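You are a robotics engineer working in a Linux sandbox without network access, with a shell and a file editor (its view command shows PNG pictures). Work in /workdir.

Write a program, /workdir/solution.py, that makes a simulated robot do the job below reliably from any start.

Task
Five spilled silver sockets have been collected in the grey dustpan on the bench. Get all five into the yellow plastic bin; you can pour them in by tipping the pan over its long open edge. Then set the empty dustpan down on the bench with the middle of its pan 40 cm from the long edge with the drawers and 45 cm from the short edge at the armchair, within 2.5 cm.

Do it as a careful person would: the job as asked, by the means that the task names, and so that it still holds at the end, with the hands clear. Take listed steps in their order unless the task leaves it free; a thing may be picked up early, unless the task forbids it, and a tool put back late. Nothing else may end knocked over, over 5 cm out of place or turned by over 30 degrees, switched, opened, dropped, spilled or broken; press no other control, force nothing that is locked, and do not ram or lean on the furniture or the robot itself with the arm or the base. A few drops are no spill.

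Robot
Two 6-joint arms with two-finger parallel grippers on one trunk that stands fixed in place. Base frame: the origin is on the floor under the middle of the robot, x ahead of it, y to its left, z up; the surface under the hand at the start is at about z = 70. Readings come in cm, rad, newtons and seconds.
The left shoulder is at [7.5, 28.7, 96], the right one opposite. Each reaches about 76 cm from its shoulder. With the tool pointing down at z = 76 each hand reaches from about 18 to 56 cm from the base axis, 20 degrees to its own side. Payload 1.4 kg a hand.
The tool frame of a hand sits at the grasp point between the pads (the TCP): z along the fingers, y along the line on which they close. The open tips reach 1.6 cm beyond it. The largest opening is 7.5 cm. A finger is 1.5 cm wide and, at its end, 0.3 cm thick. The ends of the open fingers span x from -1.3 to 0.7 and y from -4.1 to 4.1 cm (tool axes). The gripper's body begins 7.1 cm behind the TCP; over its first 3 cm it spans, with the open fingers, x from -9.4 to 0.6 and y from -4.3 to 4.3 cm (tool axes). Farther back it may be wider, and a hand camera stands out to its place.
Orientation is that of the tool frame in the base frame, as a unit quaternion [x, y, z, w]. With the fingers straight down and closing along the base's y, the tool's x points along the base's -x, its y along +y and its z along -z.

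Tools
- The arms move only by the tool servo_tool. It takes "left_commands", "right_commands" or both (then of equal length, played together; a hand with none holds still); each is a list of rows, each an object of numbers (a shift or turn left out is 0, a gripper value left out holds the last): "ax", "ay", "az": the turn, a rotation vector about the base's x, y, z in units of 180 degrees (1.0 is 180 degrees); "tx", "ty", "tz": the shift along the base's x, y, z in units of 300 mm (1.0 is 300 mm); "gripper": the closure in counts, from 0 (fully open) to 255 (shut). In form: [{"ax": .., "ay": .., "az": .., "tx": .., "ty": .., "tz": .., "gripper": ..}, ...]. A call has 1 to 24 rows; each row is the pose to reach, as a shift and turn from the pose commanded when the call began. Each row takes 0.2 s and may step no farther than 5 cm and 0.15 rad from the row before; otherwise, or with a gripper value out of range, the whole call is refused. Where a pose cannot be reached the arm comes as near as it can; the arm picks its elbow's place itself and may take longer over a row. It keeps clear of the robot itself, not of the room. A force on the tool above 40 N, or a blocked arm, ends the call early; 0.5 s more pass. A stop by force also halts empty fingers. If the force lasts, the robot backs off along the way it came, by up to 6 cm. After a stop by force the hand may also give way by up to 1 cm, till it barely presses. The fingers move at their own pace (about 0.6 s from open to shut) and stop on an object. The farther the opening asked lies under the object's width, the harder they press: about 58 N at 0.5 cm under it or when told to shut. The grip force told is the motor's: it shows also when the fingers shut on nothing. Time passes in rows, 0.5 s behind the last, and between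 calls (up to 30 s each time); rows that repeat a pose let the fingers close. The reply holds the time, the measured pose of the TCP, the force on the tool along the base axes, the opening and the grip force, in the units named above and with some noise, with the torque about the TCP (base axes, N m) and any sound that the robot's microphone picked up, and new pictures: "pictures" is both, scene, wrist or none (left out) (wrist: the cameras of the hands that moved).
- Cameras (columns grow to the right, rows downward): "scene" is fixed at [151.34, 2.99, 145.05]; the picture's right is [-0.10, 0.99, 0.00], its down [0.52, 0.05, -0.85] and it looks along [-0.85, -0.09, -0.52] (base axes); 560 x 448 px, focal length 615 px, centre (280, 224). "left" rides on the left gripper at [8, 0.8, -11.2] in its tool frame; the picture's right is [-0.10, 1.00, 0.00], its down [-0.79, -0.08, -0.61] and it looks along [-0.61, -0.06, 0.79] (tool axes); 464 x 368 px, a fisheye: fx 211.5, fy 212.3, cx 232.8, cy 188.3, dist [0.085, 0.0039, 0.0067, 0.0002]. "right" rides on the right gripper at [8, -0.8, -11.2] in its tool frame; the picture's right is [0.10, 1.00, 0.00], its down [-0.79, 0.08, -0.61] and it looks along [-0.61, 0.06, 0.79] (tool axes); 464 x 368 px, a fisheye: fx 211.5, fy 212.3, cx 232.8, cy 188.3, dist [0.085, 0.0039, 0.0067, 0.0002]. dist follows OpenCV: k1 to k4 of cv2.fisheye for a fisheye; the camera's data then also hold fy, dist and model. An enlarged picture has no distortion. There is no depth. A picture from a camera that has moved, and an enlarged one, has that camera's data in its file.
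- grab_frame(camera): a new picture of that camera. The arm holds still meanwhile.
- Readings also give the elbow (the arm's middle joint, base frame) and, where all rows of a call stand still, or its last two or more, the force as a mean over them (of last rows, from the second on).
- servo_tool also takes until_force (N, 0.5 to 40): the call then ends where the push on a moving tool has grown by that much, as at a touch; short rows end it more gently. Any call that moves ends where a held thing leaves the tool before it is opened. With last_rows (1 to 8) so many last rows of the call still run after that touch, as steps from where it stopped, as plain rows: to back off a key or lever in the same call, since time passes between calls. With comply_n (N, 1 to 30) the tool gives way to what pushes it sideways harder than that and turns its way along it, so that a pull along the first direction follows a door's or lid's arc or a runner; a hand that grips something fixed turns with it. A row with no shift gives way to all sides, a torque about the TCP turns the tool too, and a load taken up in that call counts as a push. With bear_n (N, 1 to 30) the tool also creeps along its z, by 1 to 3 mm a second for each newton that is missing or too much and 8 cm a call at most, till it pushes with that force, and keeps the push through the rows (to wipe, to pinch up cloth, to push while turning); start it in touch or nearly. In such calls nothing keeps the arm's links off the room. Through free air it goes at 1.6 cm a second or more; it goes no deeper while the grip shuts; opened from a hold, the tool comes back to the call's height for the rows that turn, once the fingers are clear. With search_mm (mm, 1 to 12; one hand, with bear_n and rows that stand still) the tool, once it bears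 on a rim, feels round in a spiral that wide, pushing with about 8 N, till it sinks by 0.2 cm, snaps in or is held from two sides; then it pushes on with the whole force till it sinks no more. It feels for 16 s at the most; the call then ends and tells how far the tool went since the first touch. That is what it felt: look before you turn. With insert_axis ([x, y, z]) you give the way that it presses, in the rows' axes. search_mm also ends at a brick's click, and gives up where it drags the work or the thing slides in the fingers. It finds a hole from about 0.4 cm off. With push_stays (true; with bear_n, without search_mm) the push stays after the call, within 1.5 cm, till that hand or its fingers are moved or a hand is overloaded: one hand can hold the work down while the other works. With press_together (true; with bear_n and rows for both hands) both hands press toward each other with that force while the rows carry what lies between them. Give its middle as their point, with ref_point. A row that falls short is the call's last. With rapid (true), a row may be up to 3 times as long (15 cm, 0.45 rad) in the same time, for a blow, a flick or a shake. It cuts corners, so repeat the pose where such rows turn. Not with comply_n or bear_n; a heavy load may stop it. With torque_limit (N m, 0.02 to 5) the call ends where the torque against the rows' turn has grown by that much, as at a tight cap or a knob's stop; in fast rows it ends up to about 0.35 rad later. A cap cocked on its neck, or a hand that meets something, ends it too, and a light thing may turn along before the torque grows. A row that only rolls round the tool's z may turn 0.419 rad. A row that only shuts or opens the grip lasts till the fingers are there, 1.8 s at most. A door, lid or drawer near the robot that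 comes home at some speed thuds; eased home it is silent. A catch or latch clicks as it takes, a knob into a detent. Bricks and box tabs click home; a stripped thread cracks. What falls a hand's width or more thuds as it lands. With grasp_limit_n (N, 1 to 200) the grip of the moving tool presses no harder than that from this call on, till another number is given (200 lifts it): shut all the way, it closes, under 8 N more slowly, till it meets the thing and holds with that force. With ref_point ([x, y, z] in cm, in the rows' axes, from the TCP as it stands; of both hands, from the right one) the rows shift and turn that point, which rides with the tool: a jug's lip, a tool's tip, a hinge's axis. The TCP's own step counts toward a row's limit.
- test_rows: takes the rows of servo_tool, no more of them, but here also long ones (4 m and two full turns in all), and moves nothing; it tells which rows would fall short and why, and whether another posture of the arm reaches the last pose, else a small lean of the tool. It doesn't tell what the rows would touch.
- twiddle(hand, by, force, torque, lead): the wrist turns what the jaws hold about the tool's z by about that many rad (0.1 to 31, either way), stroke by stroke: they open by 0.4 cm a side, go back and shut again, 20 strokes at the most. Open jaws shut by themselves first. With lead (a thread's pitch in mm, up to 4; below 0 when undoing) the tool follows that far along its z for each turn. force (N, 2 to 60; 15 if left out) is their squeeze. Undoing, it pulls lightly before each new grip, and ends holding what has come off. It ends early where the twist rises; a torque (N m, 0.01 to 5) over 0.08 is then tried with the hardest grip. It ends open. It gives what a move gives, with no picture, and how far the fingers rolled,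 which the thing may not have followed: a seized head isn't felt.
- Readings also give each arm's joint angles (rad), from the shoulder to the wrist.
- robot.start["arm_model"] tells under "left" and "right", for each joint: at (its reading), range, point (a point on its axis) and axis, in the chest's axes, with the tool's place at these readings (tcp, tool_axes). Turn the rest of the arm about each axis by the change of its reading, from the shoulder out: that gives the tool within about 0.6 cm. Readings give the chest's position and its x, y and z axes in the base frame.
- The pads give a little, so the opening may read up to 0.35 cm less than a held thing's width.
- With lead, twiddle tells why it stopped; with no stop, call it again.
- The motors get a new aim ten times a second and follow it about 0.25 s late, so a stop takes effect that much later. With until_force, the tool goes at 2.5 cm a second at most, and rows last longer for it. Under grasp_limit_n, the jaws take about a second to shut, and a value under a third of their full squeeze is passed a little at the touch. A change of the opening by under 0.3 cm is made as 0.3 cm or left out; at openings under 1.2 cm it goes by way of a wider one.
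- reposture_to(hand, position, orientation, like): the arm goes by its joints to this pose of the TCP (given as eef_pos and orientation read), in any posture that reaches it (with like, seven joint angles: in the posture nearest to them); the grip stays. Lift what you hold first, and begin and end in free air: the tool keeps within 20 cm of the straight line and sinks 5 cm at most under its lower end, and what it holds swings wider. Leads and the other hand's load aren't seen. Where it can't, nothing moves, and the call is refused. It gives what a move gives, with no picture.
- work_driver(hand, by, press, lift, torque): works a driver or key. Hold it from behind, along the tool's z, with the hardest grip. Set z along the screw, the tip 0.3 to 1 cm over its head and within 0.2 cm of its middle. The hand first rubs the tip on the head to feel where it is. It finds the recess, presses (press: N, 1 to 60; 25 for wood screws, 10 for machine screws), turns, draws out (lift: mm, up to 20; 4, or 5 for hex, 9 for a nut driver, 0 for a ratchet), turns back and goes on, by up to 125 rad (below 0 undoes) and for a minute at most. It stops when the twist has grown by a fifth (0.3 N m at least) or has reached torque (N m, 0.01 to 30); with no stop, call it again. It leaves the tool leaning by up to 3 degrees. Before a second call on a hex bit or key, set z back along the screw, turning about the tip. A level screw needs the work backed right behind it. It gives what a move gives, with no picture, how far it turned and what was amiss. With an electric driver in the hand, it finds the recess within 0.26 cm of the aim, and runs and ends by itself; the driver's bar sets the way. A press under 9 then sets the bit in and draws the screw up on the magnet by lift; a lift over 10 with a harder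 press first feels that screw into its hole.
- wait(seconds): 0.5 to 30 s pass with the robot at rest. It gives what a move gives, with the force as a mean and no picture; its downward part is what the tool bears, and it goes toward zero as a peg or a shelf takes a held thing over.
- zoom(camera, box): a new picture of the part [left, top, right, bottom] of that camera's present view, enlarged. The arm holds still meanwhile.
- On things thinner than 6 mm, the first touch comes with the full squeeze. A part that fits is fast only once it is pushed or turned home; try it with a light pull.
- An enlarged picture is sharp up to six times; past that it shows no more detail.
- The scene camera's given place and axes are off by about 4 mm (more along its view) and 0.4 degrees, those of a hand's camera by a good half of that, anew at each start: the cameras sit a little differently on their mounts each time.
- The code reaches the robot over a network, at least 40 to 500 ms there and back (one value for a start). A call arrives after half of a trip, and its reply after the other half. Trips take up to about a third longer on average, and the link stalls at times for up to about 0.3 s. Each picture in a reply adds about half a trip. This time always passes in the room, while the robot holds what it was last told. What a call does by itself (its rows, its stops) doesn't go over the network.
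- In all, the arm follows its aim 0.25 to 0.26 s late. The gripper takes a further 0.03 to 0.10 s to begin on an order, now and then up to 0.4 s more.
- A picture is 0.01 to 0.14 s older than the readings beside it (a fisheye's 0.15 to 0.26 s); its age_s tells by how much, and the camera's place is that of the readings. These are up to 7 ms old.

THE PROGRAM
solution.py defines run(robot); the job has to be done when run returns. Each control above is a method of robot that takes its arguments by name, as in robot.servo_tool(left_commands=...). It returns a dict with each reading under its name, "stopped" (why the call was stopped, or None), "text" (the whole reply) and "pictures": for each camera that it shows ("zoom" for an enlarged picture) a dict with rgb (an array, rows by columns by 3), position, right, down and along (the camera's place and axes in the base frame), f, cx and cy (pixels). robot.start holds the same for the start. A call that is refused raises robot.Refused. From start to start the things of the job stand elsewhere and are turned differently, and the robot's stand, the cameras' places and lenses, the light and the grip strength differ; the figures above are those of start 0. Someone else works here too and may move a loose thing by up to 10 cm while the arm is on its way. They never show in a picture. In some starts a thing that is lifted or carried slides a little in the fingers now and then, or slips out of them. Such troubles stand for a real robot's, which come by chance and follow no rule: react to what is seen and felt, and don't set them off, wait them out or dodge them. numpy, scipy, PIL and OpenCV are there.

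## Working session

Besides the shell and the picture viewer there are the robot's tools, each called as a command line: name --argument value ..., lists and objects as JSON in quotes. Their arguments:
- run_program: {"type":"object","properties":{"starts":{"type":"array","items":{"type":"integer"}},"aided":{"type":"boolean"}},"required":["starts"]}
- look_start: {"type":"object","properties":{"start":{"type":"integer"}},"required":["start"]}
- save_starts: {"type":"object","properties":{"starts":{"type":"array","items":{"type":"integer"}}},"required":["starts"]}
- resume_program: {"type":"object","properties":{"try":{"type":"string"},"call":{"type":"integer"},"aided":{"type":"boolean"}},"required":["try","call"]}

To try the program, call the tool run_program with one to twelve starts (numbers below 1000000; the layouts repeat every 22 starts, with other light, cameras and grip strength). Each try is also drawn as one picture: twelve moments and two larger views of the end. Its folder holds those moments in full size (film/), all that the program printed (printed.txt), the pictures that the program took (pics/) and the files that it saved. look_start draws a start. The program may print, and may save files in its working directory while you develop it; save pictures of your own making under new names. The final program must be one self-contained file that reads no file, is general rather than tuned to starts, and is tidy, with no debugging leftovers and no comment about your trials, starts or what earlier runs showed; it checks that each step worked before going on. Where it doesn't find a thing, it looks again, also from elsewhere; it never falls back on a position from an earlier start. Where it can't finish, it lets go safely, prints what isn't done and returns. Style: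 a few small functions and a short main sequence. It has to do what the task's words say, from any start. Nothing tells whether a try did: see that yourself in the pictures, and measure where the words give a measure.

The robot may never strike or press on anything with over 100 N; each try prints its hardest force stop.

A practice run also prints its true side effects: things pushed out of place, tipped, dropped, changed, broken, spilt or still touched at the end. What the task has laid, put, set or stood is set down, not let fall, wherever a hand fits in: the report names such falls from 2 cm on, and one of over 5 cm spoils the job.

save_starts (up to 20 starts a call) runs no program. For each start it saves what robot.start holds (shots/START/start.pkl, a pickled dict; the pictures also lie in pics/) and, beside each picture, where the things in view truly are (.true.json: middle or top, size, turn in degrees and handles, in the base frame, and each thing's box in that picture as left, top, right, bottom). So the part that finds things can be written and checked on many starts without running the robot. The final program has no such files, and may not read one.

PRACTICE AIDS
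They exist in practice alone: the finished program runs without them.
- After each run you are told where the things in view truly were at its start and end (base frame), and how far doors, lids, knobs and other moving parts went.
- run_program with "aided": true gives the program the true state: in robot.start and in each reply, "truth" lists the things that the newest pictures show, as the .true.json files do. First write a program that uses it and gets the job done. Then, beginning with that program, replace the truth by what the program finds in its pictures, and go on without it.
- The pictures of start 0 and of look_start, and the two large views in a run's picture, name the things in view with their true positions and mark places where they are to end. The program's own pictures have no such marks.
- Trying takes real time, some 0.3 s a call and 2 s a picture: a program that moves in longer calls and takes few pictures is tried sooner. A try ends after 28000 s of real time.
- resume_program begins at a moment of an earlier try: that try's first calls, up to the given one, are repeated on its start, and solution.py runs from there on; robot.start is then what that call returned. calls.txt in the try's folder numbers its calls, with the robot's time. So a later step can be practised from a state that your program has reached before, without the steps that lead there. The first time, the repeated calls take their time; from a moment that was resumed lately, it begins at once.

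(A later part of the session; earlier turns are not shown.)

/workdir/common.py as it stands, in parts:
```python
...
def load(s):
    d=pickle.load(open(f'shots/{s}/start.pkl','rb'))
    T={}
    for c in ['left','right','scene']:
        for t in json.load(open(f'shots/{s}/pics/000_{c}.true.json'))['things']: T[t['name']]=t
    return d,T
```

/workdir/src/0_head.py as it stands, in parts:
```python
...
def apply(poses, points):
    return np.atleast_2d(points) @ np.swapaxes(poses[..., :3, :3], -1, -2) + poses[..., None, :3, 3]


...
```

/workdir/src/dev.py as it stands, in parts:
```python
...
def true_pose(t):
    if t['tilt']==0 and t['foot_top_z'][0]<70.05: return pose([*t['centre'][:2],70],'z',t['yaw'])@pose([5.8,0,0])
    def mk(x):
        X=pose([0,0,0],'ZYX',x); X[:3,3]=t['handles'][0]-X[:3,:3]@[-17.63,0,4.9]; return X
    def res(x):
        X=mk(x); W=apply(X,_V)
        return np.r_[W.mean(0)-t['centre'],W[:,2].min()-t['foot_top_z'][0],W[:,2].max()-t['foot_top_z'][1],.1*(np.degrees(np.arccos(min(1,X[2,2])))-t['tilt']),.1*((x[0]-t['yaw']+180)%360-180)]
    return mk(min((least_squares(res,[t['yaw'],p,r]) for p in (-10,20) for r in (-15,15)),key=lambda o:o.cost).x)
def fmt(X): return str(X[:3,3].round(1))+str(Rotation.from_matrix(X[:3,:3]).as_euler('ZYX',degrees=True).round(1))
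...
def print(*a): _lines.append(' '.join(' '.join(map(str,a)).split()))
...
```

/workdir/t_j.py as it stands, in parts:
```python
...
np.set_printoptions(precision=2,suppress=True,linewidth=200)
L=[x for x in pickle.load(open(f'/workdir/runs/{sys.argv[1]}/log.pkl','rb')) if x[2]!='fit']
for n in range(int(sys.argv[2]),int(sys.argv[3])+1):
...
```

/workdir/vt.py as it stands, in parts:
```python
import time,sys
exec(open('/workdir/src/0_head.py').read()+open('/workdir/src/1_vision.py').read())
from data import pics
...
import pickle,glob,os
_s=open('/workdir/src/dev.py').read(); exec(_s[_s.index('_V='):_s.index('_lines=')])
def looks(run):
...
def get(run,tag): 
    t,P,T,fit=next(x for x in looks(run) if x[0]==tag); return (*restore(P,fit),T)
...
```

```bash
cd /workdir && cat src/4_steps.py src/exp.py src/dev.py src/dev_eyes.py
```

```text
# ---------------------------------------------------------------- holding the pan

def has_moved(before, after):
    return norm(apply(before, PAN_CORNERS) - apply(after, PAN_CORNERS), axis=1).max() > 2.5


class Hold:
    """The pan in one hand: entering takes it, and leaving sets it down."""

    def __init__(self, arms, eyes, hand, grip):
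        self.arms, self.eyes, self.hand, self.grip = arms, eyes, hand, grip
        self.home = self.target = eyes.pan.pose
        self.width = WALL_WIDTH if abs(grip[1, 3]) > 1 else HANDLE_WIDTH

    def __enter__(self):
        """Goes down to the grip in stages, correcting by the cameras after each, and shuts on the pan."""
        arms, eyes, hand, bin_before = self.arms, self.eyes, self.hand, self.eyes.bin.pose
        arms.park(OTHER[hand], PARKED)
        arms.swing(hand, nearest_joints(hand, hover(self.home @ self.grip, SAFE_HEIGHT)), self.width + PLAY)
        for stage, heights in enumerate(APPROACH):
            to_reading = eyes.as_read(hand) if stage else np.eye(4)
            arms.move(hand, *[to_reading @ hover(eyes.pan.pose @ self.grip, height) for height in heights], pace=0.3)
            seen = eyes.recheck(SIDE if heights[-1] else [OTHER[hand]])
            if not seen or has_moved(self.home, eyes.pan.pose) or has_moved(bin_before, eyes.bin.pose):
                raise Failed("the dustpan or the bin is no longer seen where it was")
        self.tool = inv(eyes.pan.pose) @ arms.tool(hand)
        arms.grip(hand, 0)
        if not self.holding():
            arms.grip(hand, self.width + PLAY)
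            raise Failed("the fingers missed the dustpan")
        return self

    def __exit__(self, trouble, *_):
        """After a trouble the pan first goes back to where it stood."""
        try:
            if trouble and self.holding():
                self.land([self.raised(self.target[2, 3] - BENCH_Z + 3), self.raised(5), self.home])
        finally:
            self.let_go()

    def let_go(self):
        """Lowers the pan till the bench takes its weight and opens, anew if the hand is stopped."""
        down = pose([0, 0, -0.3]) @ standing(self.target) @ self.tool
        for _ in range(3):
            with suppress(Failed):
                if self.holding():
                    self.arms.move(self.hand, down, pace=0.15, loaded=False)
                self.arms.grip(self.hand, self.width + PLAY)
                break

    def holding(self):
        return 0.4 * self.width < self.arms.opening(self.hand) < self.width + 0.5

    def raised(self, height):
        """The pan this high over where it stood, tilted back so that nothing rolls out."""
        position = (hover(self.home @ self.grip, height) @ inv(self.grip))[:3, 3]
        return tilted(position, heading(self.home), CARRY_TILT, self.grip)

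    def carry(self, *pans, pace):
        """Takes the pan through these poses, sees how it now sits in the fingers and tells how far off it is."""
        self.arms.move(self.hand, *[pan @ self.tool for pan in pans], pace=pace)
        if not self.holding():
            raise Failed("the dustpan slipped out of the fingers")
        tool = self.arms.tool(self.hand)
        pan = self.eyes.follow(tool @ inv(self.tool), OTHER[self.hand])
        self.tool, self.target = inv(pan) @ tool, pans[-1]
        return norm(pan[:2, 3] - self.target[:2, 3])

    def land(self, way):
        """Follows the way to just over its end on the bench."""
        for stop in way[:-1]:
            self.carry(stop, pace=0.35)
        self.carry(pose([0, 0, 1]) @ way[-1], pace=0.15)

    def pour(self):
        """Lifts the pan, tips it stage by stage over one end of its open edge into the bin, and levels it."""
        for height in (5, 7, SAFE_HEIGHT):
            self.carry(self.raised(height), pace=0.2)
        bin_, grip = self.eyes.bin, self.grip
        yaw = pour_yaw(self.hand, grip, self.home, bin_.pose)
        if yaw is None:
            raise Failed("the bin is out of reach with this grip")
        for tilt, height in POUR_STAGES:
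            if not any(self.carry(over_bin(bin_.pose, yaw, tilt, grip, height), pace=0.2) < 2.5 for _ in range(4)):
                raise Failed("the dustpan does not get over the bin")
        self.carry(*[over_bin(bin_.pose, yaw, tilt, grip, 7) for tilt in ((20, 20), (0, 0))], pace=0.5)


# ---------------------------------------------------------------- the job

class Job:
    """The steps, and which of them is due by what the cameras show."""

    def __init__(self, robot):
        self.arms, self.eyes, self.pours = Arms(robot), Eyes(robot), 0
        self.emptied = self.placed = False

    def look_round(self):
        """Takes both hands clear, finds the things, from other viewpoints if need be, and sees what is done."""
        arms, eyes = self.arms, self.eyes
        for viewpoint in VIEWPOINTS:
            for hand in sorted(SIDE, key=lambda hand: arms.tool(hand)[2, 3]):
                arms.park(hand, viewpoint[hand])
            if (eyes.trusted and eyes.recheck(SIDE)) or eyes.survey():
                self.emptied = self.pours > 0 and eyes.pan_is_empty()
                self.placed = norm(eyes.pan.pose[:3, 3] - eyes.goal()) < TOLERANCE
                return
        raise Failed("the dustpan, the bin or the bench's corner is not to be seen")

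    def next_step(self):
        eyes = self.eyes
        if self.emptied or self.pours == MOST_POURS:
            self.shift_pan(eyes.goal())
        elif plan := plan_pour(eyes.pan.pose, eyes.bin.pose):
            self.empty_pan(*plan)
        else:
            self.shift_pan((2 * eyes.pan.pose[:3, 3] + eyes.goal()) / 3)

    def empty_pan(self, hand, grip):
        with Hold(self.arms, self.eyes, hand, grip) as hold:
            hold.pour()
            self.pours += 1
            hold.land(plan_landing(hand, grip, hold.target, self.eyes.goal(), hold.home, self.eyes.bin.pose))

    def shift_pan(self, place):
        hand, grip, way = plan_shift(self.eyes.pan.pose, place, self.eyes.bin.pose)
        with Hold(self.arms, self.eyes, hand, grip) as hold:
            hold.land(way)


def run(robot):
    job = Job(robot)
    for steps_left in range(MOST_STEPS, -1, -1):
        try:
            job.look_round()
            if (job.emptied and job.placed) or not steps_left:
                break
            job.next_step()
        except (Failed, robot.Refused) as trouble:
            print("Trouble:", trouble)
    print("The dustpan is emptied over the bin." if job.emptied else "Not done: the sockets are not all in the bin.")
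    print("The dustpan is at the asked place." if job.placed else "Not done: the dustpan is not at the asked place.")
_pour=Hold.pour
_dropped=[]
def _drop_pour(s):
    if _dropped: return _pour(s)
    h=[7,7,9,12][int(abs(s.arms.robot.start['left_eef_pos'][1])*100)%4]; _dropped.append(h)
    for height in (5,h): s.carry(s.raised(height),pace=0.2)
    s.arms.grip(s.hand,4.5); raise Failed(f'forced drop from {h}')
Hold.pour=_drop_pour


# ---------------------------------------------------------------- development harness
import pickle, traceback, time
np.set_printoptions(precision=2,suppress=True,linewidth=200)
_V=np.array([[x,y,z] for x in (-22.95,11.35) for y in (-12.25,12.25) for z in (0,6.4)])
def true_pose(t):
    if t['tilt']==0 and t['foot_top_z'][0]<70.05: return pose([*t['centre'][:2],70],'z',t['yaw'])@pose([5.8,0,0])
    def mk(x):
        X=pose([0,0,0],'ZYX',x); X[:3,3]=t['handles'][0]-X[:3,:3]@[-17.63,0,4.9]; return X
    def res(x):
        X=mk(x); W=apply(X,_V)
        return np.r_[W.mean(0)-t['centre'],W[:,2].min()-t['foot_top_z'][0],W[:,2].max()-t['foot_top_z'][1],.1*(np.degrees(np.arccos(min(1,X[2,2])))-t['tilt']),.1*((x[0]-t['yaw']+180)%360-180)]
    return mk(min((least_squares(res,[t['yaw'],p,r]) for p in (-10,20) for r in (-15,15)),key=lambda o:o.cost).x)
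def fmt(X): return str(X[:3,3].round(1))+str(Rotation.from_matrix(X[:3,:3]).as_euler('ZYX',degrees=True).round(1))
_lines=[]
def print(*a): _lines.append(' '.join(' '.join(map(str,a)).split()))
class Spy:
    def __init__(s,robot):
        s.r=robot; s.start=robot.start; s.Refused=robot.Refused; s.T={}; s.tag='start'; s.log=[]; s.n=-1; s.take('start',{},robot.start)
    def take(s,name,kw,r):
        s.n+=1
        for t in r.get('truth') or []: s.T[t['name']]=t
        s.log.append((s.tag if s.tag!='start' or name=='start' else str(s.n),r,name,kw))
        if name=='servo_tool':
            h='left' if 'left_commands' in kw else 'right'
            extra=[l[:200] for l in r['text'].split('\n') if not l.startswith(('left_','right_','chest','clock')) and 'joints allow' not in l]
            print(f'#{s.n}',h,len(kw[h+'_commands']),'t',r['clock'],np.round(r[h+'_eef_pos'],1),'F',np.round(r[h+'_force']).astype(int),'open',r[h+'_opening'],*extra)
        return r
    def __getattr__(s,name): return lambda **kw: s.take(name,kw,getattr(s.r,name)(**kw))
_main=main if 'main' in globals() else run
def run(robot):
    spy=Spy(robot)
    try: _main(spy)
    except Exception: _lines.append(traceback.format_exc()); __import__('builtins').print('CRASH')
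    open('log.txt','w').write('\n'.join(_lines)+'\n'); pickle.dump(spy.log,open('log.pkl','wb'))
_look=Eyes.look
def _spy_look(s,hands,effort):
    s.robot.looks=getattr(s.robot,'__dict__',{}).get('looks',-1)+1; s.robot.tag='watch' if s.robot.looks==0 else f'L{s.robot.looks}'
    ok=_look(s,hands,effort); T=s.robot.T; D=[1,1,1,57.3,57.3,57.3]
    s.robot.log.append((s.robot.tag,dict(pictures={},things={t.name:t.pose for t in s.things},cams={c:v.pose for c,v in s.views.items()}),'fit',{}))
    e=[]
    if 'dustpan' in T: e=['ERR',(difference(true_pose(T['dustpan']),s.pan.pose)*D).round(1),(s.bin.pose[:2,3]-T['parts bin']['centre'][:2]).round(1)]
    print('  ',s.robot.tag,'ok' if ok else 'NOTSEEN','pan',fmt(s.pan.pose),'bin',s.bin.pose[:2,3].round(1),round(heading(s.bin.pose)),[[int(v.support(t).sum()) for v in s.views.values()] for t in s.things[:2]],*e,*(['goal',s.goal()[:2].round(1),'corner',[int(v.support(s.bench)[-15:].sum()) for v in s.views.values()]] if effort>5000 else []))
    return ok
Eyes.look=_spy_look
_as_read=Eyes.as_read
def _spy_read(s,hand):
    X=_as_read(s,hand); r=next(r for t,r,n,k in s.robot.log[::-1] if n=='servo_tool'); t=frame(r[hand+'_eef_pos'],Rotation.from_quat(r[hand+'_orientation']))
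    print('   toolerr',(difference(t,inv(X)@t)*[1,1,1,57.3,57.3,57.3]).round(1)); return X
Eyes.as_read=_spy_read
_empty=Eyes.pan_is_empty
def _spy_empty(s):
    xs, ys = np.arange(-12.5, 10, 0.5), np.arange(-14.5, 15, 0.5)
    print('L99 spots',np.median([view.dark_spots(s.pan.pose, xs, ys) for view in s.views.values()], axis=0)[8:-8,8:-8].max().round(2)); return _empty(s)
Eyes.pan_is_empty=_spy_empty
```

```bash
cd /workdir && ls runs/017_start95 runs/017_start95/film && cat runs/017_start95/log.txt | cut -c1-220 && cat t_show.py summ.py
```

```text
runs/017_start95:
calls.txt
film
film.png
log.pkl
log.txt
pics
printed.txt
solution.py

runs/017_start95/film:
00_0s.png
01_20s.png
02_32s.png
03_49s.png
04_64s.png
05_79s.png
06_88s.png
07_103s.png
08_118s.png
09_133s.png
10_141s.png
11_155s.png
#1 left 7 t 2.0 [ 20.9 26.2 110.4] F [1 2 2] open 7.49
#2 right 7 t 4.0 [ 20.6 -26.2 110.4] F [0 2 2] open 7.49
watch ok pan [45. 8.8 70. ][-45.1 0. 0. ] bin [ 62.4 -15.6] -84 [[78, 87, 82], [68, 63, 56]] ERR [ 0.5 -0.4 0. 0. 0. -0.1] [ 0.5 -0.2] goal [67.9 17.4] corner [12, 3, 14]
#6 right 16 t 13.5 [33.3 11.2 92.4] F [-2 -4 0] open 4.51
#7 right 8 t 15.7 [33.8 11.9 84.1] F [0 0 2] open 4.51
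L1 ok pan [45.1 8.9 70. ][-44.6 0. 0. ] bin [ 62.5 -15.6] -84 [[80, 65, 57], [64, 22, 16]] ERR [ 0.6 -0.3 0. 0. 0. 0.4] [ 0.6 -0.2]
toolerr [ 0.3 -1.3 -0.4 0.8 -0.8 -0.6]
#11 right 6 t 19.5 [33.1 12.5 78.3] F [1 0 2] open 4.51
L2 ok pan [45.1 8.9 70. ][-45. 0. 0.] bin [ 62.6 -15.6] -84 [[79, 57, 63], [66, 36, 3]] ERR [ 0.6 -0.3 0. 0. 0. 0. ] [ 0.7 -0.2]
toolerr [ 1.1 -0.6 -0.4 0.1 -0.2 -1.7]
#15 right 6 t 23.1 [31.8 11.8 72.9] F [ 1 -1 2] open 4.51
L3 ok pan [45.1 8.9 70. ][-44.7 0. 0. ] bin [ 62.6 -15.6] -84 [[75, 48], [68, 51]] ERR [ 0.6 -0.3 0. 0. 0. 0.3] [ 0.7 -0.2]
#18 right 3 t 25.7 [31.9 11.7 72.9] F [ 0 -1 2] open 0.26
#19 right 8 t 27.9 [30.6 11.4 73.1] F [ 2 3 -4] open 0.26
L4 ok pan [43.9 8.9 71.2][-43. -5.1 0.7] bin [ 62.3 -15.6] -84 [[83, 46], [67, 57]] ERR [ 0.6 -0.4 0.1 -0.6 0.3 0.5] [ 0.4 -0.2]
#22 right 11 t 31.7 [31.5 11.2 80.4] F [ 0 1 -6] open 0.26
L5 ok pan [44.7 8.6 79.5][-44.1 -8.4 5.1] bin [ 62.4 -15.5] -85 [[84, 58], [66, 33]] ERR [ 0.6 -0.4 -0. 0.5 -0.2 -0.1] [ 0.5 -0.1]
#25 right 3 t 34.1 [32.8 12.3 82.9] F [ 0 0 -2] open 4.49 heard: thud
#26 right 3 t 35.3 [32.8 12.3 82.9] F [ 0 2 -2] open 4.49
Trouble: forced drop from 12
#27 right 6 t 37.2 [33.7 13.8 89.1] F [ 0 0 -2] open 4.49
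#28 right 19 t 41.6 [ 20.7 -25.9 110. ] F [-1 2 -2] open 7.49
L6 ok pan [44.9 8.6 70. ][-43.5 0. 0. ] bin [ 62.5 -15.6] -84 [[77, 81, 80], [69, 63, 59]] ERR [ 0.5 -0.4 0. 0. 0. -0.5] [ 0.6 -0.2]
#32 right 15 t 47.0 [33.2 10.8 92.7] F [-1 -4 -1] open 4.49
#33 right 8 t 49.3 [33.4 11.4 84.1] F [ 0 -1 2] open 4.49
L7 ok pan [44.9 8.7 70. ][-43.1 0. 0. ] bin [ 62.6 -15.6] -84 [[76, 60, 58], [67, 23, 15]] ERR [ 0.5 -0.4 0. 0. 0. -0.1] [ 0.7 -0.2]
toolerr [ 0.6 -1.3 -0. 0.8 0.1 -0.7]
#37 right 7 t 53.1 [32.4 12. 78. ] F [ 0 -1 2] open 4.49
L8 ok pan [44.9 8.6 70. ][-43.4 0. 0. ] bin [ 62.8 -15.7] -84 [[78, 52, 59], [65, 42, 2]] ERR [ 0.5 -0.5 0. 0. 0. -0.4] [ 0.9 -0.3]
toolerr [ 0.9 -1. 0. 0.2 0.5 -1.4]
#41 right 6 t 56.7 [31.9 11.7 72.5] F [1 2 1] open 4.49
L9 ok pan [44.9 8.5 70. ][-42.1 0. 0. ] bin [ 62.6 -15.7] -84 [[79, 57], [69, 52]] ERR [ 0.6 -0.5 0. 0. 0. 0.9] [ 0.7 -0.3]
#44 right 3 t 59.0 [31.9 11.6 72.5] F [0 0 3] open 0.26
#45 right 8 t 61.2 [31.1 11.5 72.7] F [ 2 3 -4] open 0.26
L10 ok pan [43.9 8.6 71.3][-42.2 -5.3 1.2] bin [ 62.5 -15.5] -84 [[81, 49], [69, 55]] ERR [ 0.5 -0.5 0. -0.7 0.4 0.9] [ 0.6 -0.1]
#48 right 6 t 64.0 [31.7 11.1 75.5] F [ 2 2 -7] open 0.26
L11 ok pan [44.5 8.3 75. ][-43.4 -8.6 5.2] bin [ 62.5 -15.5] -84 [[83, 55], [66, 53]] ERR [ 0.5 -0.5 -0. 0. -0.2 -0.1] [ 0.6 -0.1]
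#51 right 16 t 68.8 [32.6 12. 89.6] F [ 0 1 -7] open 0.26
L12 ok pan [45.4 9.5 89.4][-43.1 -8.5 7.6] bin [ 62.5 -15.5] -85 [[81, 54], [65, 15]] ERR [ 0.7 -0.5 0. 0.1 0.2 0.2] [ 0.6 -0.1]
#54 right 19 t 74.1 [42.1 -1.8 89.6] F [-1 1 -6] open 0.26
L13 ok pan [54.6 -0.5 88.8][-26.7 -4.6 7.7] bin [ 62.3 -15.5] -85 [[84, 55], [67, 32]] ERR [ 0.6 -0.4 0.1 -0.2 -0.2 -0.4] [ 0.4 -0.1]
#57 right 14 t 78.4 [43.6 -2.5 90.1] F [ 0 0 -1] open 0.26
L14 ok pan [55.8 -0.5 91.8][-23.8 -2.1 29.8] bin [ 62.4 -15.6] -84 [[85, 60], [62, 44]] ERR [ 0.5 -0.4 -0. 0.6 0. -0.1] [ 0.5 -0.2]
#60 right 9 t 81.8 [43.7 -3.7 91. ] F [-1 0 -6] open 0.26
L15 ok pan [56.4 -2.2 90.5][-24.9 8.8 26. ] bin [ 62.4 -15.6] -83 [[81, 48], [57, 55]] ERR [ 0.8 -0.6 0.3 -0.8 -1. -0.4] [ 0.5 -0.2]
#63 right 9 t 85.1 [45.7 -3.9 96.3] F [-4 -1 -4] open 0.26
L16 ok pan [58.7 -2.5 94.6][-25.3 17.2 29.3] bin [ 62.4 -15.6] -84 [[72, 44], [60, 67]] ERR [ 1.3 -1.1 0.8 -2. -3.7 -1.8] [ 0.5 -0.2]
#66 right 9 t 88.3 [47. -4.6 98.6] F [-3 0 -4] open 0.26
L17 ok pan [58.6 -2. 94.3][-22.9 32.2 30.3] bin [ 62.4 -15.7] -83 [[81, 50], [59, 59]] ERR [ 0.8 -0.4 0.3 0. -2.2 -1.5] [ 0.5 -0.3]
#69 right 7 t 91.3 [ 50.4 -6.6 101.3] F [-7 -1 -5] open 0.26
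L18 ok pan [61. -3.5 95.4][-23. 41.9 28.5] bin [ 62.4 -15.6] -83 [[68, 47], [60, 58]] ERR [ 0.2 -0.1 0. 1. -0.2 -0.6] [ 0.5 -0.2]
#72 right 14 t 95.6 [42.6 -2.7 92. ] F [ 0 0 -2] open 0.26
L19 ok pan [55. -0.8 89.6][-22. 0.1 -1.2] bin [ 62.5 -15.6] -84 [[86, 53], [62, 37]] ERR [ 0.7 -0.3 0.1 -1.7 0.7 1. ] [ 0.6 -0.2]
#75 right 12 t 99.6 [48.2 13.3 87.7] F [ -8 -10 -5] open 0.26
L20 ok pan [61. 12. 85.4][-37.1 -1.4 0.2] bin [ 62.5 -15.6] -84 [[86, 54], [65, 56]] ERR [ 0.8 -0.4 0.1 0. -0.2 -0.2] [ 0.6 -0.2]
#78 right 8 t 102.8 [49.8 15.1 76.3] F [-5 -7 -2] open 0.26
L21 ok pan [62.4 13.4 73.6][-37.9 -0.3 -1.5] bin [ 62.5 -15.6] -85 [[87, 59], [70, 42]] ERR [ 0.5 -0.5 0.1 -1.5 0.2 0.1] [ 0.6 -0.2]
#81 right 5 t 105.2 [50.8 15.6 73.8] F [-4 -3 -2] open 0.26
L22 ok pan [63.2 14.1 71.2][-38.7 0.2 0.2] bin [ 62.5 -15.6] -84 [[83, 54], [69, 43]] ERR [ 0.6 -0.3 0.1 -0.3 -0.4 0.1] [ 0.6 -0.2]
#84 right 9 t 108.5 [50.3 15.4 72.5] F [-4 -4 4] open 0.26
#85 right 3 t 111.0 [50.2 15.4 72.6] F [-1 -2 1] open 4.49
#86 right 11 t 113.8 [50. 15.1 88.6] F [ 0 0 -2] open 4.49
#87 right 19 t 118.3 [ 21. -25.8 110.4] F [1 1 3] open 7.49
L23 ok pan [62.9 13.9 70. ][-38.8 0. 0. ] bin [ 62.5 -15.5] -84 [[89, 84, 74], [69, 63, 60]] ERR [ 0.5 -0.2 0. 0. 0. 0.2] [ 0.6 -0.1]
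L99 spots 0.12
#91 left 13 t 123.2 [50.1 23.5 94.4] F [-6 0 -1] open 6.41
#92 left 8 t 125.4 [51.4 23.6 85.8] F [1 0 2] open 6.41
L24 ok pan [62.9 13.8 70. ][-38.9 0. 0. ] bin [ 62.6 -15.7] -85 [[88, 79, 69], [62, 47, 57]] ERR [ 0.5 -0.3 0. 0. 0. 0.1] [ 0.7 -0.3]
toolerr [ 0.2 -0.4 0.3 1.3 -2.1 -1.4]
#96 left 7 t 129.2 [50.5 23.8 79.4] F [0 0 2] open 6.41
L25 ok pan [62.9 13.8 70. ][-38.6 0. 0. ] bin [ 62.6 -15.6] -84 [[89, 62, 73], [64, 46, 54]] ERR [ 0.5 -0.3 0. 0. 0. 0.4] [ 0.7 -0.2]
toolerr [ 0.3 -0.3 0.3 1.1 -2.1 -1.2]
#100 left 6 t 132.8 [50.3 23.7 74. ] F [ 0 -1 2] open 6.41
L26 ok pan [62.9 13.7 70. ][-38.7 0. 0. ] bin [ 62.6 -15.6] -85 [[88, 73], [64, 52]] ERR [ 0.5 -0.3 0. 0. 0. 0.3] [ 0.7 -0.2]
#103 left 3 t 135.3 [50.2 23.7 73.8] F [-1 0 3] open 2.16
#104 left 4 t 136.7 [49.1 24.2 75.4] F [ 0 -1 -5] open 2.16
L27 ok pan [61.5 14.2 70.7][-38.7 2.2 -0.9] bin [ 62.6 -15.8] -85 [[88, 75], [58, 53]] ERR [ 0.6 -0.3 0.1 -1. -0.2 0.7] [ 0.7 -0.4]
#107 left 4 t 139.0 [51.9 25.9 77.8] F [-6 0 -3] open 2.16
L28 ok pan [64. 16.5 71.7][-38.5 7.6 0.4] bin [ 62.6 -15.6] -85 [[89, 70], [64, 55]] ERR [ 0.7 -0.3 0. -0.4 -1.1 0.2] [ 0.7 -0.2]
#110 left 4 t 141.4 [55.1 27.5 77.2] F [-7 -1 -2] open 2.16
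L29 ok pan [67.1 17.9 71.5][-38.9 6.4 -0.4] bin [ 62.5 -15.6] -84 [[88, 73], [63, 55]] ERR [ 0.6 -0.3 0.1 -0.6 -0.5 0.2] [ 0.6 -0.2]
#113 left 6 t 144.2 [56. 27.4 75.2] F [ 0 0 -1] open 2.16
L30 ok pan [68.3 17.3 70.8][-39. 2.7 0.1] bin [ 62.5 -15.6] -84 [[90, 74], [65, 58]] ERR [ 0.5 -0.5 0.2 -0.2 -0.5 0.1] [ 0.6 -0.2]
#116 left 7 t 147.2 [56. 27.6 73.7] F [-1 -1 0] open 2.16
#117 left 3 t 148.6 [56. 27.6 73.7] F [-1 0 1] open 6.43
#118 left 10 t 151.4 [56.4 27.5 89. ] F [ 0 1 -2] open 6.43
#119 left 13 t 154.7 [ 21.5 26. 110.3] F [1 1 2] open 7.49
L31 ok pan [68.3 17.2 70. ][-39.3 0. 0. ] bin [ 62.5 -15.6] -84 [[91, 82, 69], [64, 65, 58]] ERR [ 0.3 -0.4 0. 0. 0. -0.3] [ 0.6 -0.2]
L99 spots 0.08
The dustpan is emptied over the bin.
The dustpan is at the asked place.
exec(open('/workdir/vt.py').read())
run=sys.argv[1]; ims=[]
for tag in sys.argv[2:]:
    V,th,T=get(run,tag)
    for c,v in V.items(): ims.append(crop(v,[],apply(th[0].pose,[-10,-5,5]),sc=4 if c=='scene' else 2,w=560,h=440))
tile(ims,3)
import sys,glob,re,pickle,numpy as np
np.set_printoptions(precision=1,suppress=True,linewidth=200)
for run in sorted(r for p in sys.argv[1:] for r in glob.glob(f'/workdir/runs/{p}*')):
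    try: t=open(run+'/log.txt').read()
    except FileNotFoundError: print(run,'no log'); continue
    E=np.array([[float(x) for x in m.split()] for m in re.findall(r'ok pan.*ERR \[([^\]]*)\]',t)]).reshape(-1,6)
    if len(E): E=E-E[0]; e=f'maxerr {np.linalg.norm(E[:,:3],axis=1).max():.1f}cm {np.linalg.norm(E[:,3:],axis=1).max():.0f}deg'
    else: e=''
    L=pickle.load(open(run+'/log.pkl','rb')); T={}
    for tag,r,n,k in L:
        for x in r.get('truth') or []: T[x['name']]=x
    if T:
        rot=lambda a:np.array([[np.cos(a),-np.sin(a)],[np.sin(a),np.cos(a)]]); d=T['dustpan']; b=T['parts bin']; r=T['repair bench top']
        mid=d['centre'][:2]+rot(np.radians(d['yaw']))@[5.8,0]; R=rot(np.radians(r['yaw'])); e+=f" goalerr {R.T@(mid-(r.get('top') or r['centre'])[:2])-[-13,-9]}"
    if T:
        S=np.array([rot(np.radians(b['yaw'])).T@(np.array(x['centre'][:2])-b['centre'][:2]) for n,x in T.items() if 'mm socket' in n]); e+=f" inbin {(np.abs(S)<[7,11.4]).all(1).sum()}"
    F=np.array([[float(x) for x in m.split()] for m in re.findall(r'F \[([^\]]*)\]',t)]); e+=f" F {np.linalg.norm(F,axis=1).max():.0f} spots {max(re.findall(r'spots (.*)',t) or ['-'])}"
    print(run.split('/')[-1],e,'grasps',t.count('toolerr')//2,'thuds',t.count('thud'),'notseen',t.count('NOTSEEN'),'reach',t.count('out of reach'),'tool',*[' '.join(m.split()) for m in re.findall(r'toolerr (.*)',t)[1:2]])
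    for l in t.split('\n'):
        if l and not re.match(r'#|L\d|watch|toolerr| |The dustpan',l): print('    ',l[:160])
```

View /workdir/runs/017_start95/film.png

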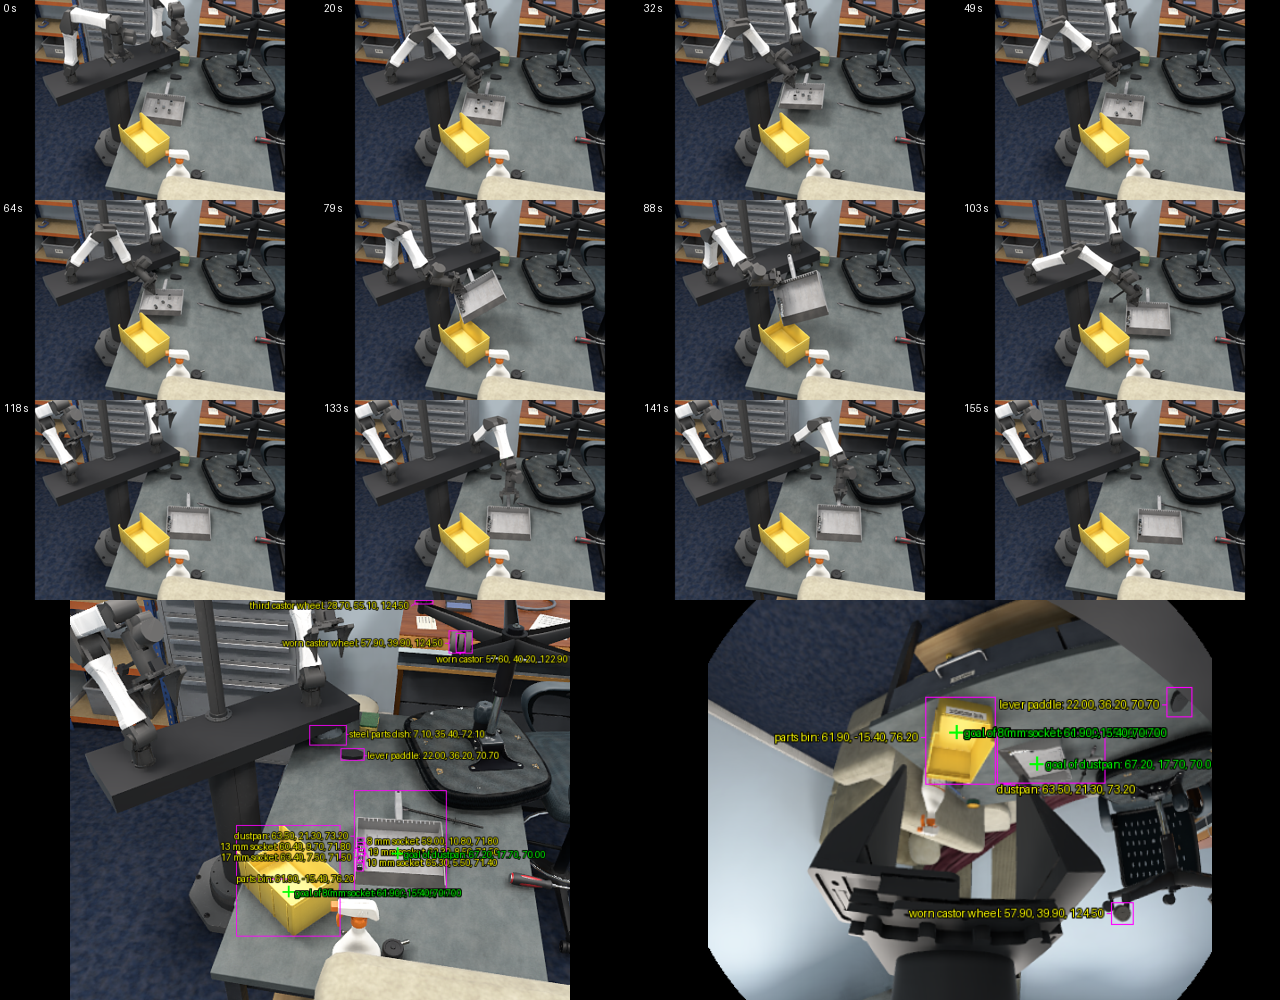

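```bash
cd /workdir && cat vt.py && cat > t_sock.py <<'E'
import sys,pickle,numpy as np
src=''.join(open('/workdir/src/'+f).read()+'\n' for f in ['0_head.py'])
exec(src)
d=open('/workdir/src/dev.py').read(); exec(d[:d.index('_lines=[]')])
L=pickle.load(open(f'/workdir/runs/{sys.argv[1]}/log.pkl','rb')); T={}; last=None
for tag,r,n,k in L:
    new={x['name']:x for x in r.get('truth') or []}; T.update(new)
    if n=='fit' and (len(sys.argv)<3 or int(sys.argv[2])<=int(tag[1:] if tag[0]=='L' else 0)<=int(sys.argv[3])):
        P=true_pose(T['dustpan'])
        print(tag,fmt(P),*[f"{nm.split()[0]}:{apply(inv(P),x['centre'])[0].round(1)}t{x['tilt']:.0f}" for nm,x in sorted(T.items()) if 'mm socket' in nm])
E
python3 t_sock.py 017_start95 11 20; python3 t_sock.py 017_start63 11 22; python3 t_show.py 017_start95 L16 L18 L19
```

```text
import time,sys
exec(open('/workdir/src/0_head.py').read()+open('/workdir/src/1_vision.py').read())
from data import pics
from common import load
from PIL import Image
np.set_printoptions(precision=2,suppress=True,linewidth=220)
def truth(T):
    t=T['dustpan']; b=T['parts bin']; r=T['repair bench top']
    return dict(pan=pose([*t['centre'][:2],70],'z',t['yaw'])@pose([5.8,0,0]),bin=pose([*b['centre'][:2],70],'z',b['yaw']),bench=pose([*(r.get('top') or r.get('centre'))[:2],70],'z',r['yaw'])@pose([32,-49,0]))
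def draw(v,things,sc=1,crop=None):
    im=cv2.resize(np.ascontiguousarray(v.picture['rgb']),None,fx=sc,fy=sc,interpolation=cv2.INTER_CUBIC)
    for t in things:
        X=inv(v.pose)@t.pose; _,_,w=v.outline(t,X); ok=v.support(t)
        for p,wi,o in zip((np.transpose(v.project(X,t.edges[:,0]))+.5)*sc-.5,w,ok):
            if wi>0: cv2.circle(im,tuple(np.rint(p).astype(int)),1,(0,255,0) if o else (255,0,0),-1)
    return im
def tile(ims,cols,out='/workdir/pics/m0.png'):
    w=max(a.shape[1] for a in ims); h=max(a.shape[0] for a in ims); im=Image.new('RGB',(w*cols,h*((len(ims)-1)//cols+1)))
    for i,a in enumerate(ims): im.paste(Image.fromarray(a),(w*(i%cols),h*(i//cols)))
    im.save(out)
def err(A,B): d=difference(A,B); return np.r_[d[:2],np.degrees(d[5])]
import pickle,glob,os
_s=open('/workdir/src/dev.py').read(); exec(_s[_s.index('_V='):_s.index('_lines=')])
def looks(run):
    """yields tag, pictures, truth, fit"""
    L=pickle.load(open(f'/workdir/runs/{run}/log.pkl','rb')); T={}; P={}
    for tag,r,name,kw in L:
        for x in r.get('truth') or []: T[x['name']]=x
        if name=='grab_frame': P.update(r['pictures'])
        if name=='fit': yield tag,P,dict(T),r; P={}
def restore(P,fit):
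    th=[pan_model(),bin_model(),bench_model()]
    for t in th: t.expect(fit['things'][t.name],FIXED)
    V={c:View(P[c]) for c in fit['cams']}
    for c,v in V.items(): v.pose=fit['cams'][c]
    return V,th
def get(run,tag): 
    t,P,T,fit=next(x for x in looks(run) if x[0]==tag); return (*restore(P,fit),T)
def crop(v,th,X,sc=2,w=440,h=360):
    im=draw(v,th,sc); c=(np.transpose(v.project(inv(v.pose),np.atleast_2d(X)))[0]*sc).astype(int).clip(0,im.shape[1::-1]); im=np.pad(im,((h,h),(w,w),(0,0))); return im[c[1]+h//2:c[1]+h//2+h,c[0]+w//2:c[0]+w//2+w]
L11 [44.   8.8 75. ][-43.3  -8.5   5.1] 10:[ 4.7 -3.   1.3]t80 13:[-5.8  3.9  1.8]t10 17:[3.9 5.1 1.5]t70 19:[0.1 0.9 1.6]t66 8:[-6.  -4.   1.8]t10
L12 [44.7 10.  89.4][-43.3  -8.7   7.7] 10:[ 4.7 -2.9  1.2]t79 13:[-5.7  3.9  1.7]t12 17:[3.9 5.1 1.5]t68 19:[0.2 0.9 1.5]t65 8:[-6.  -4.   1.8]t12
L13 [54.  -0.1 88.8][-26.3  -4.3   7.8] 10:[ 4.8 -2.9  1.4]t82 13:[-5.7  3.9  1.7]t9 17:[3.9 5.  1.5]t72 19:[0.2 0.9 1.5]t68 8:[-6.1 -4.   1.8]t9
L14 [55.3 -0.2 91.8][-23.7  -2.4  29.3] 10:[  2.7 -10.6   1.3]t77 13:[-6.8 -9.5  1.8]t29 17:[ -0.1 -10.4   1.5]t52 19:[ -3.3 -10.6   1.6]t87 8:[ -7.5 -11.    1.8]t29
L15 [55.6 -1.6 90.2][-24.4  10.   26.3] 10:[  2.7 -10.7   1.2]t90 13:[-6.8 -9.4  1.7]t28 17:[ -0.3 -10.5   1.5]t64 19:[ -3.4 -10.6   1.5]t99 8:[ -7.7 -11.    1.7]t28
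L16 [57.4 -1.5 93.9][-23.4  21.5  29.6] 10:[  5.6 -11.    1.4]t107 13:[ -0.9 -11.1   1.8]t36 17:[  2.9 -10.7   1.5]t111 19:[  1.4 -10.6   1.5]t111 8:[ -7.3 -11.    1.8]t36
L17 [57.8 -1.6 94.1][-22.   34.2  29.3] 10:[  5.8 -10.9   1.5]t120 13:[ -0.6 -10.9   1.8]t43 17:[  3.  -10.7   1.5]t122 19:[  1.6 -10.6   1.6]t123 8:[ -2.3 -11.    1.8]t43
L18 [60.7 -3.4 95.4][-23.3  41.7  27.2] 10:[  5.6 -11.1   1.4]t129 13:[ -0.7 -11.    1.7]t48 17:[  2.9 -10.8   1.4]t130 19:[  1.5 -10.7   1.6]t130 8:[ -2.6 -11.1   1.7]t48
L19 [54.3 -0.5 89.6][-23.    0.1   0.6] 10:[  5.8 -11.    1.8]t88 13:[ -0.6 -11.    2. ]t1 17:[  3.  -10.7   1.8]t88 19:[  1.6 -10.7   1.8]t88 8:[ -2.4 -11.1   2. ]t1
L20 [60.3 12.5 85.3][-36.9  -1.2  -0. ] 10:[  5.8 -11.    1.5]t87 13:[ -0.7 -11.    1.8]t2 17:[  3.  -10.7   1.5]t87 19:[  1.6 -10.7   1.6]t87 8:[ -2.4 -11.    1.8]t2
L11 [47.6 14.9 75.7][-87.   -8.5   6.1] 10:[ 4.3 -2.8  1.2]t79 13:[-6.   3.9  1.8]t11 17:[3.6 5.2 1.5]t69 19:[-0.5  0.9  1.5]t65 8:[-5.8 -4.1  1.7]t11
L12 [47.8 14.8 89. ][-87.8  -8.7   7.7] 10:[ 4.4 -2.7  1.2]t78 13:[-6.   4.   1.7]t12 17:[3.6 5.3 1.5]t68 19:[-0.6  1.   1.5]t64 8:[-5.9 -4.1  1.8]t12
L13 [49.5  5.3 90. ][-75.8  -5.4  11.4] 10:[ 4.4 -2.6  1.2]t78 13:[-5.9  4.   1.7]t13 17:[3.6 5.3 1.5]t68 19:[-0.4  1.   1.5]t64 8:[-5.8 -4.1  1.7]t13
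L14 [49.   3.4 90.9][-74.1  -2.6  29.9] 10:[  2.7 -10.4   1.3]t70 13:[ -9.  -10.5   1.7]t30 17:[ -0.2 -10.6   1.5]t56 19:[ -3.9 -10.7   1.6]t70 8:[ -7.3 -11.1   1.7]t30
L15 [48.4  2.9 90.6][-72.4   9.9  27.1] 10:[  2.6 -10.5   1.2]t82 13:[ -9.  -10.6   1.6]t29 17:[ -0.2 -10.6   1.4]t69 19:[ -3.8 -10.7   1.5]t90 8:[ -7.2 -11.1   1.7]t29
L16 [49.2  1.2 93.6][-71.8  19.1  28. ] 10:[  5.3 -11.1   1.2]t108 13:[ -9.  -11.    1.7]t33 17:[  2.5 -10.8   1.4]t109 19:[ -3.7 -10.7   1.4]t99 8:[ -7.1 -11.1   1.6]t33
L17 [49.3  0.  94.1][-72.3  29.2  27. ] 10:[ 19.5 -18.4  -7.7]t90 13:[  1.4 -11.    1.8]t39 17:[ 24.8 -12.8  -7. ]t90 19:[  5.6 -10.6   1.6]t110 8:[  3.3 -11.    1.8]t39
L18 [50.4 -2.1 95.5][-71.4  38.5  27.6] 10:[ 20.6 -18.7  -6.7]t90 13:[  1.5 -11.1   1.8]t46 17:[ 25.4 -12.9  -5.2]t90 19:[  5.6 -10.6   1.6]t119 8:[  3.3 -11.1   1.8]t46
L19 [48.2  5.9 89.1][-71.2   2.5  -0.4] 10:[ 16.  -13.8 -17.2]t90 13:[  1.4 -11.1   1.9]t2 17:[ 22.3  -9.4 -16.8]t90 19:[  5.5 -10.7   1.7]t81 8:[  3.2 -11.2   1.9]t2
L20 [69.6  5.1 86.1][-85.9  -3.7  -2.1] 10:[ 15.  -30.3 -17. ]t90 13:[  1.5 -11.    1.8]t5 17:[ 19.9 -24.5 -17. ]t90 19:[  5.6 -10.6   1.6]t75 8:[  3.2 -11.    1.8]t5
L21 [70.4  5.2 74.1][-88.   -1.   -0.5] 10:[ 17.1 -31.1  -3.4]t90 13:[  1.3 -11.1   1.8]t2 17:[ 21.8 -25.   -3.3]t90 19:[  5.5 -10.7   1.6]t77 8:[  3.1 -11.1   1.9]t2
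L22 [70.3  5.3 70.8][-88.4  -0.3  -0.3] 10:[ 17.5 -30.9   0.2]t90 13:[  1.5 -11.    1.7]t1 17:[ 22.2 -24.8   0.3]t90 19:[  5.6 -10.6   1.6]t78 8:[  3.2 -11.1   1.8]t1
```

View /workdir/pics/m0.png

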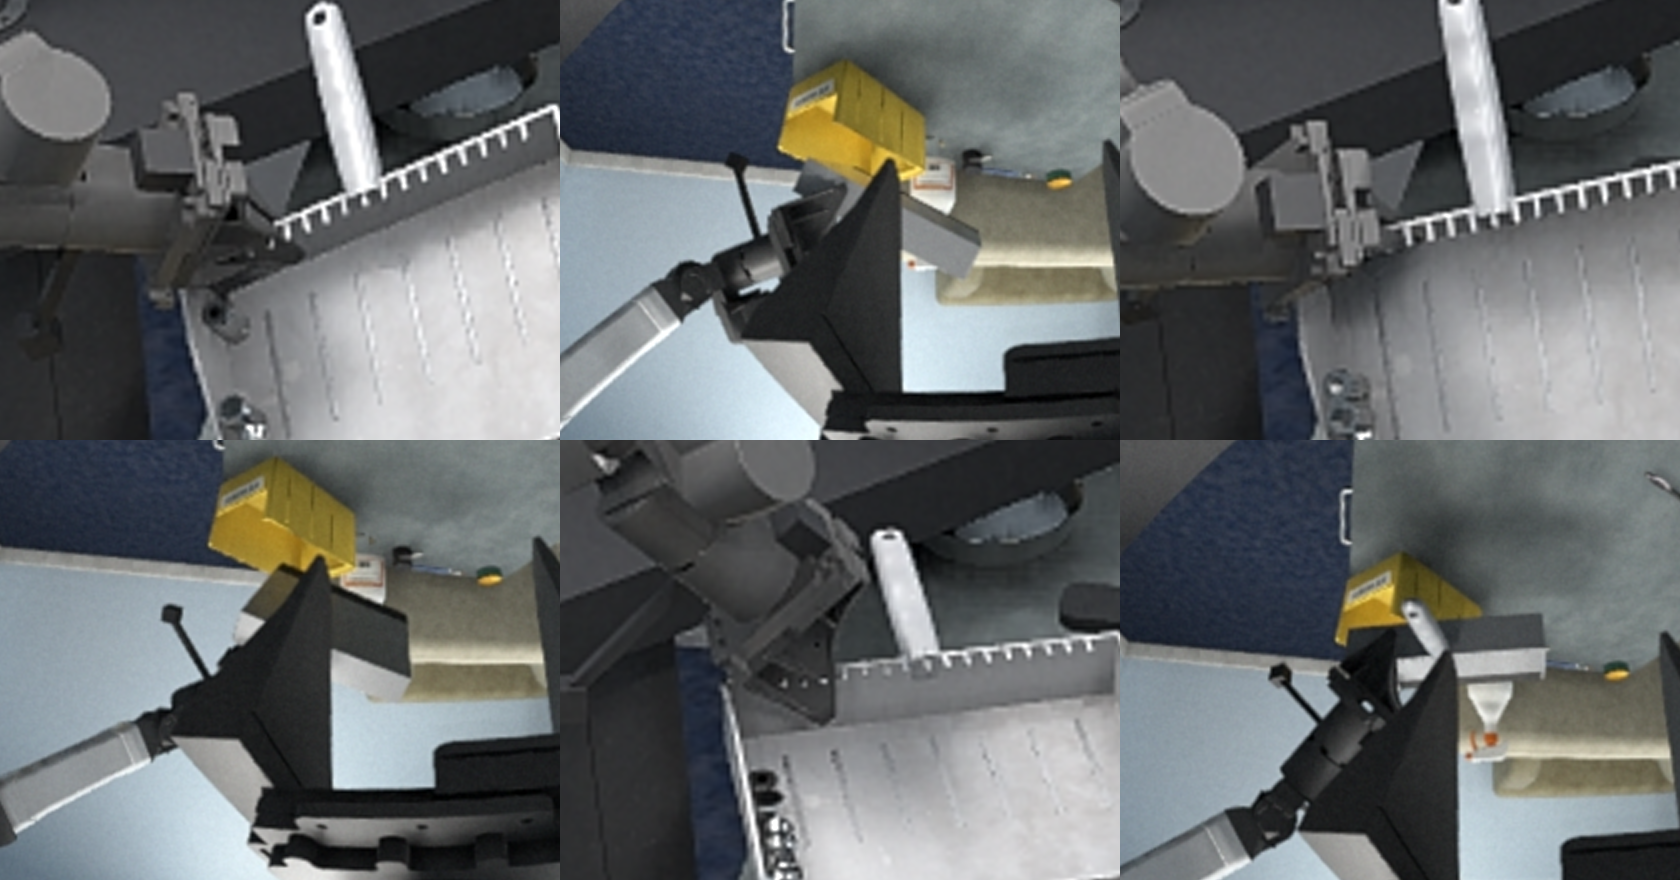

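```bash
cd /workdir && cat t_plan4.py t_plan3.py edit.py t_floor2.py; nproc
```

```text
exec(open('/workdir/vt.py').read()); exec(open('src/2_arms.py').read()+'\n'+open('src/3_plan.py').read())
for s in range(22):
    d,T=load(s); G=truth(T); pan,B,bench=G['pan'],G['bin'],G['bench']; goal=apply(bench,GOAL_ON_BENCH)[0]
    hand,grip=plan_pour(pan,B); yaw=pour_yaw(hand,grip,pan,B); way=plan_landing(hand,grip,over_bin(B,yaw,(0,0),grip,7),goal,pan,B); place=way[-1]
    Q=joint_angles(hand,np.array([over_bin(B,yaw,t,grip,h+3) for t,h in POUR_STAGES])@grip)
    h,g,w=plan_shift(place,goal,B)
    print(s,hand,round(yaw),'pour spare',Q[1].min().round(1),np.minimum(Q[0]-JOINT_LOW,JOINT_HIGH-Q[0]).min().round(2),'short',norm(place[:3,3]-goal).round(1),round(heading(place)),'spare',joint_angles(hand,np.array(way)@grip)[1].round(1),'|',h,g[:2,3],round(heading(w[-1])),ease(h,np.array(w)@g).min().round(2))
exec(open('/workdir/vt.py').read()); exec(open('src/2_arms.py').read()+'\n'+open('src/3_plan.py').read())
rng=np.random.default_rng(int(sys.argv[2])); from collections import Counter; C=Counter(); t0=time.time()
for it in range(int(sys.argv[1])):
    s=rng.integers(22); d,T=load(s); G=truth(T); pan,B,bench=G['pan'],G['bin'],G['bench']; goal=apply(bench,GOAL_ON_BENCH)[0]
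    a=rng.uniform(0,6.28); r=rng.uniform(4,10); D=pose([r*np.cos(a),r*np.sin(a),0]); which=rng.choice(['pan','bin']); turn=pose(degrees=rng.uniform(-15,15))
    if which=='pan': pan=D@pan@turn
    else: B=D@B@turn
    if bin_gap(B,apply(pan,PAN_OUTLINE))<1 or apply(inv(bench)@pan,PAN_OUTLINE)[:,1].min()<0 or apply(inv(bench)@B,grid([-7,7],[-11,11]))[:,1].min()<0: continue
    msg='ok'
    try:
        for _ in range(4):
            if plan_pour(pan,B) is not None: break
            if _==3: raise Failed('never pourable')
            h,g,w=plan_shift(pan,(2*pan[:3,3]+goal)/3,B); pan=w[-1]
        hand,grip=plan_pour(pan,B); yaw=pour_yaw(hand,grip,pan,B)
        try: place=plan_landing(hand,grip,over_bin(B,yaw,(0,0),grip,7),goal,pan,B)[-1]
        except Failed: place=pan; msg='home'
        if norm(place[:3,3]-goal)>1: plan_shift(place,goal,B); msg+='+shift'
    except Failed as e: msg=str(e)[-14:]; print(s,which,(inv(bench)[:2,:2]@D[:2,3]).round(1),round(heading(turn)),'pan',pan[:2,3].round(),'bin',B[:2,3].round(),msg,'gap at goal',bin_gap(B,apply(pose(goal,'z',heading(G['pan'])),PAN_OUTLINE)).round(1))
    C[which,msg]+=1
print(sorted(C.items()),time.time()-t0)
H,V,A,P,S=['/workdir/src/'+n for n in ('0_head.py','1_vision.py','2_arms.py','3_plan.py','4_steps.py')]
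def sub(f,a,b):
    s=open(f).read(); assert s.count(a)==1,(f,a,s.count(a)); open(f,'w').write(s.replace(a,b))
exec(open('/workdir/t_survey.py').read().split("if __name__")[0])
for run in runs(sys.argv[1:]):
    L=list(looks(run)); out=[]
    if len(L)<8: continue
    lines=open(f'runs/{run}/log.txt').read().split('\n'); tags=[a.split()[0] for a,b in zip(lines,lines[1:]) if 'spots' in b]+['watch',L[-1][0]]
    for tag,P,T,fit in L:
        if tag not in tags: continue
        V,th=restore(P,fit); xs, ys = np.arange(-13, 10.1, 0.5), np.arange(-15, 15.1, 0.5)
        B=[v.dark_spots(th[0].pose,xs,ys) for v in V.values()]; M=np.median(B,0)[8:-8,8:-8]; i,j=np.unravel_index(M.argmax(),M.shape)
        if tag=='watch':
            S=[apply(inv(true_pose(T['dustpan'])),t['centre'])[0] for n,t in T.items() if 'mm socket' in n]
            out+=[np.array([M[(np.hypot(xs[None,8:-8]-s[0],ys[8:-8,None]-s[1])<1.5)].max() for s in S])]
        else: out+=['|',M.max().round(2),M[1:-1,1:-1].max().round(2),xs[j+8],ys[i+8]]
    print(run,*out)
2
```

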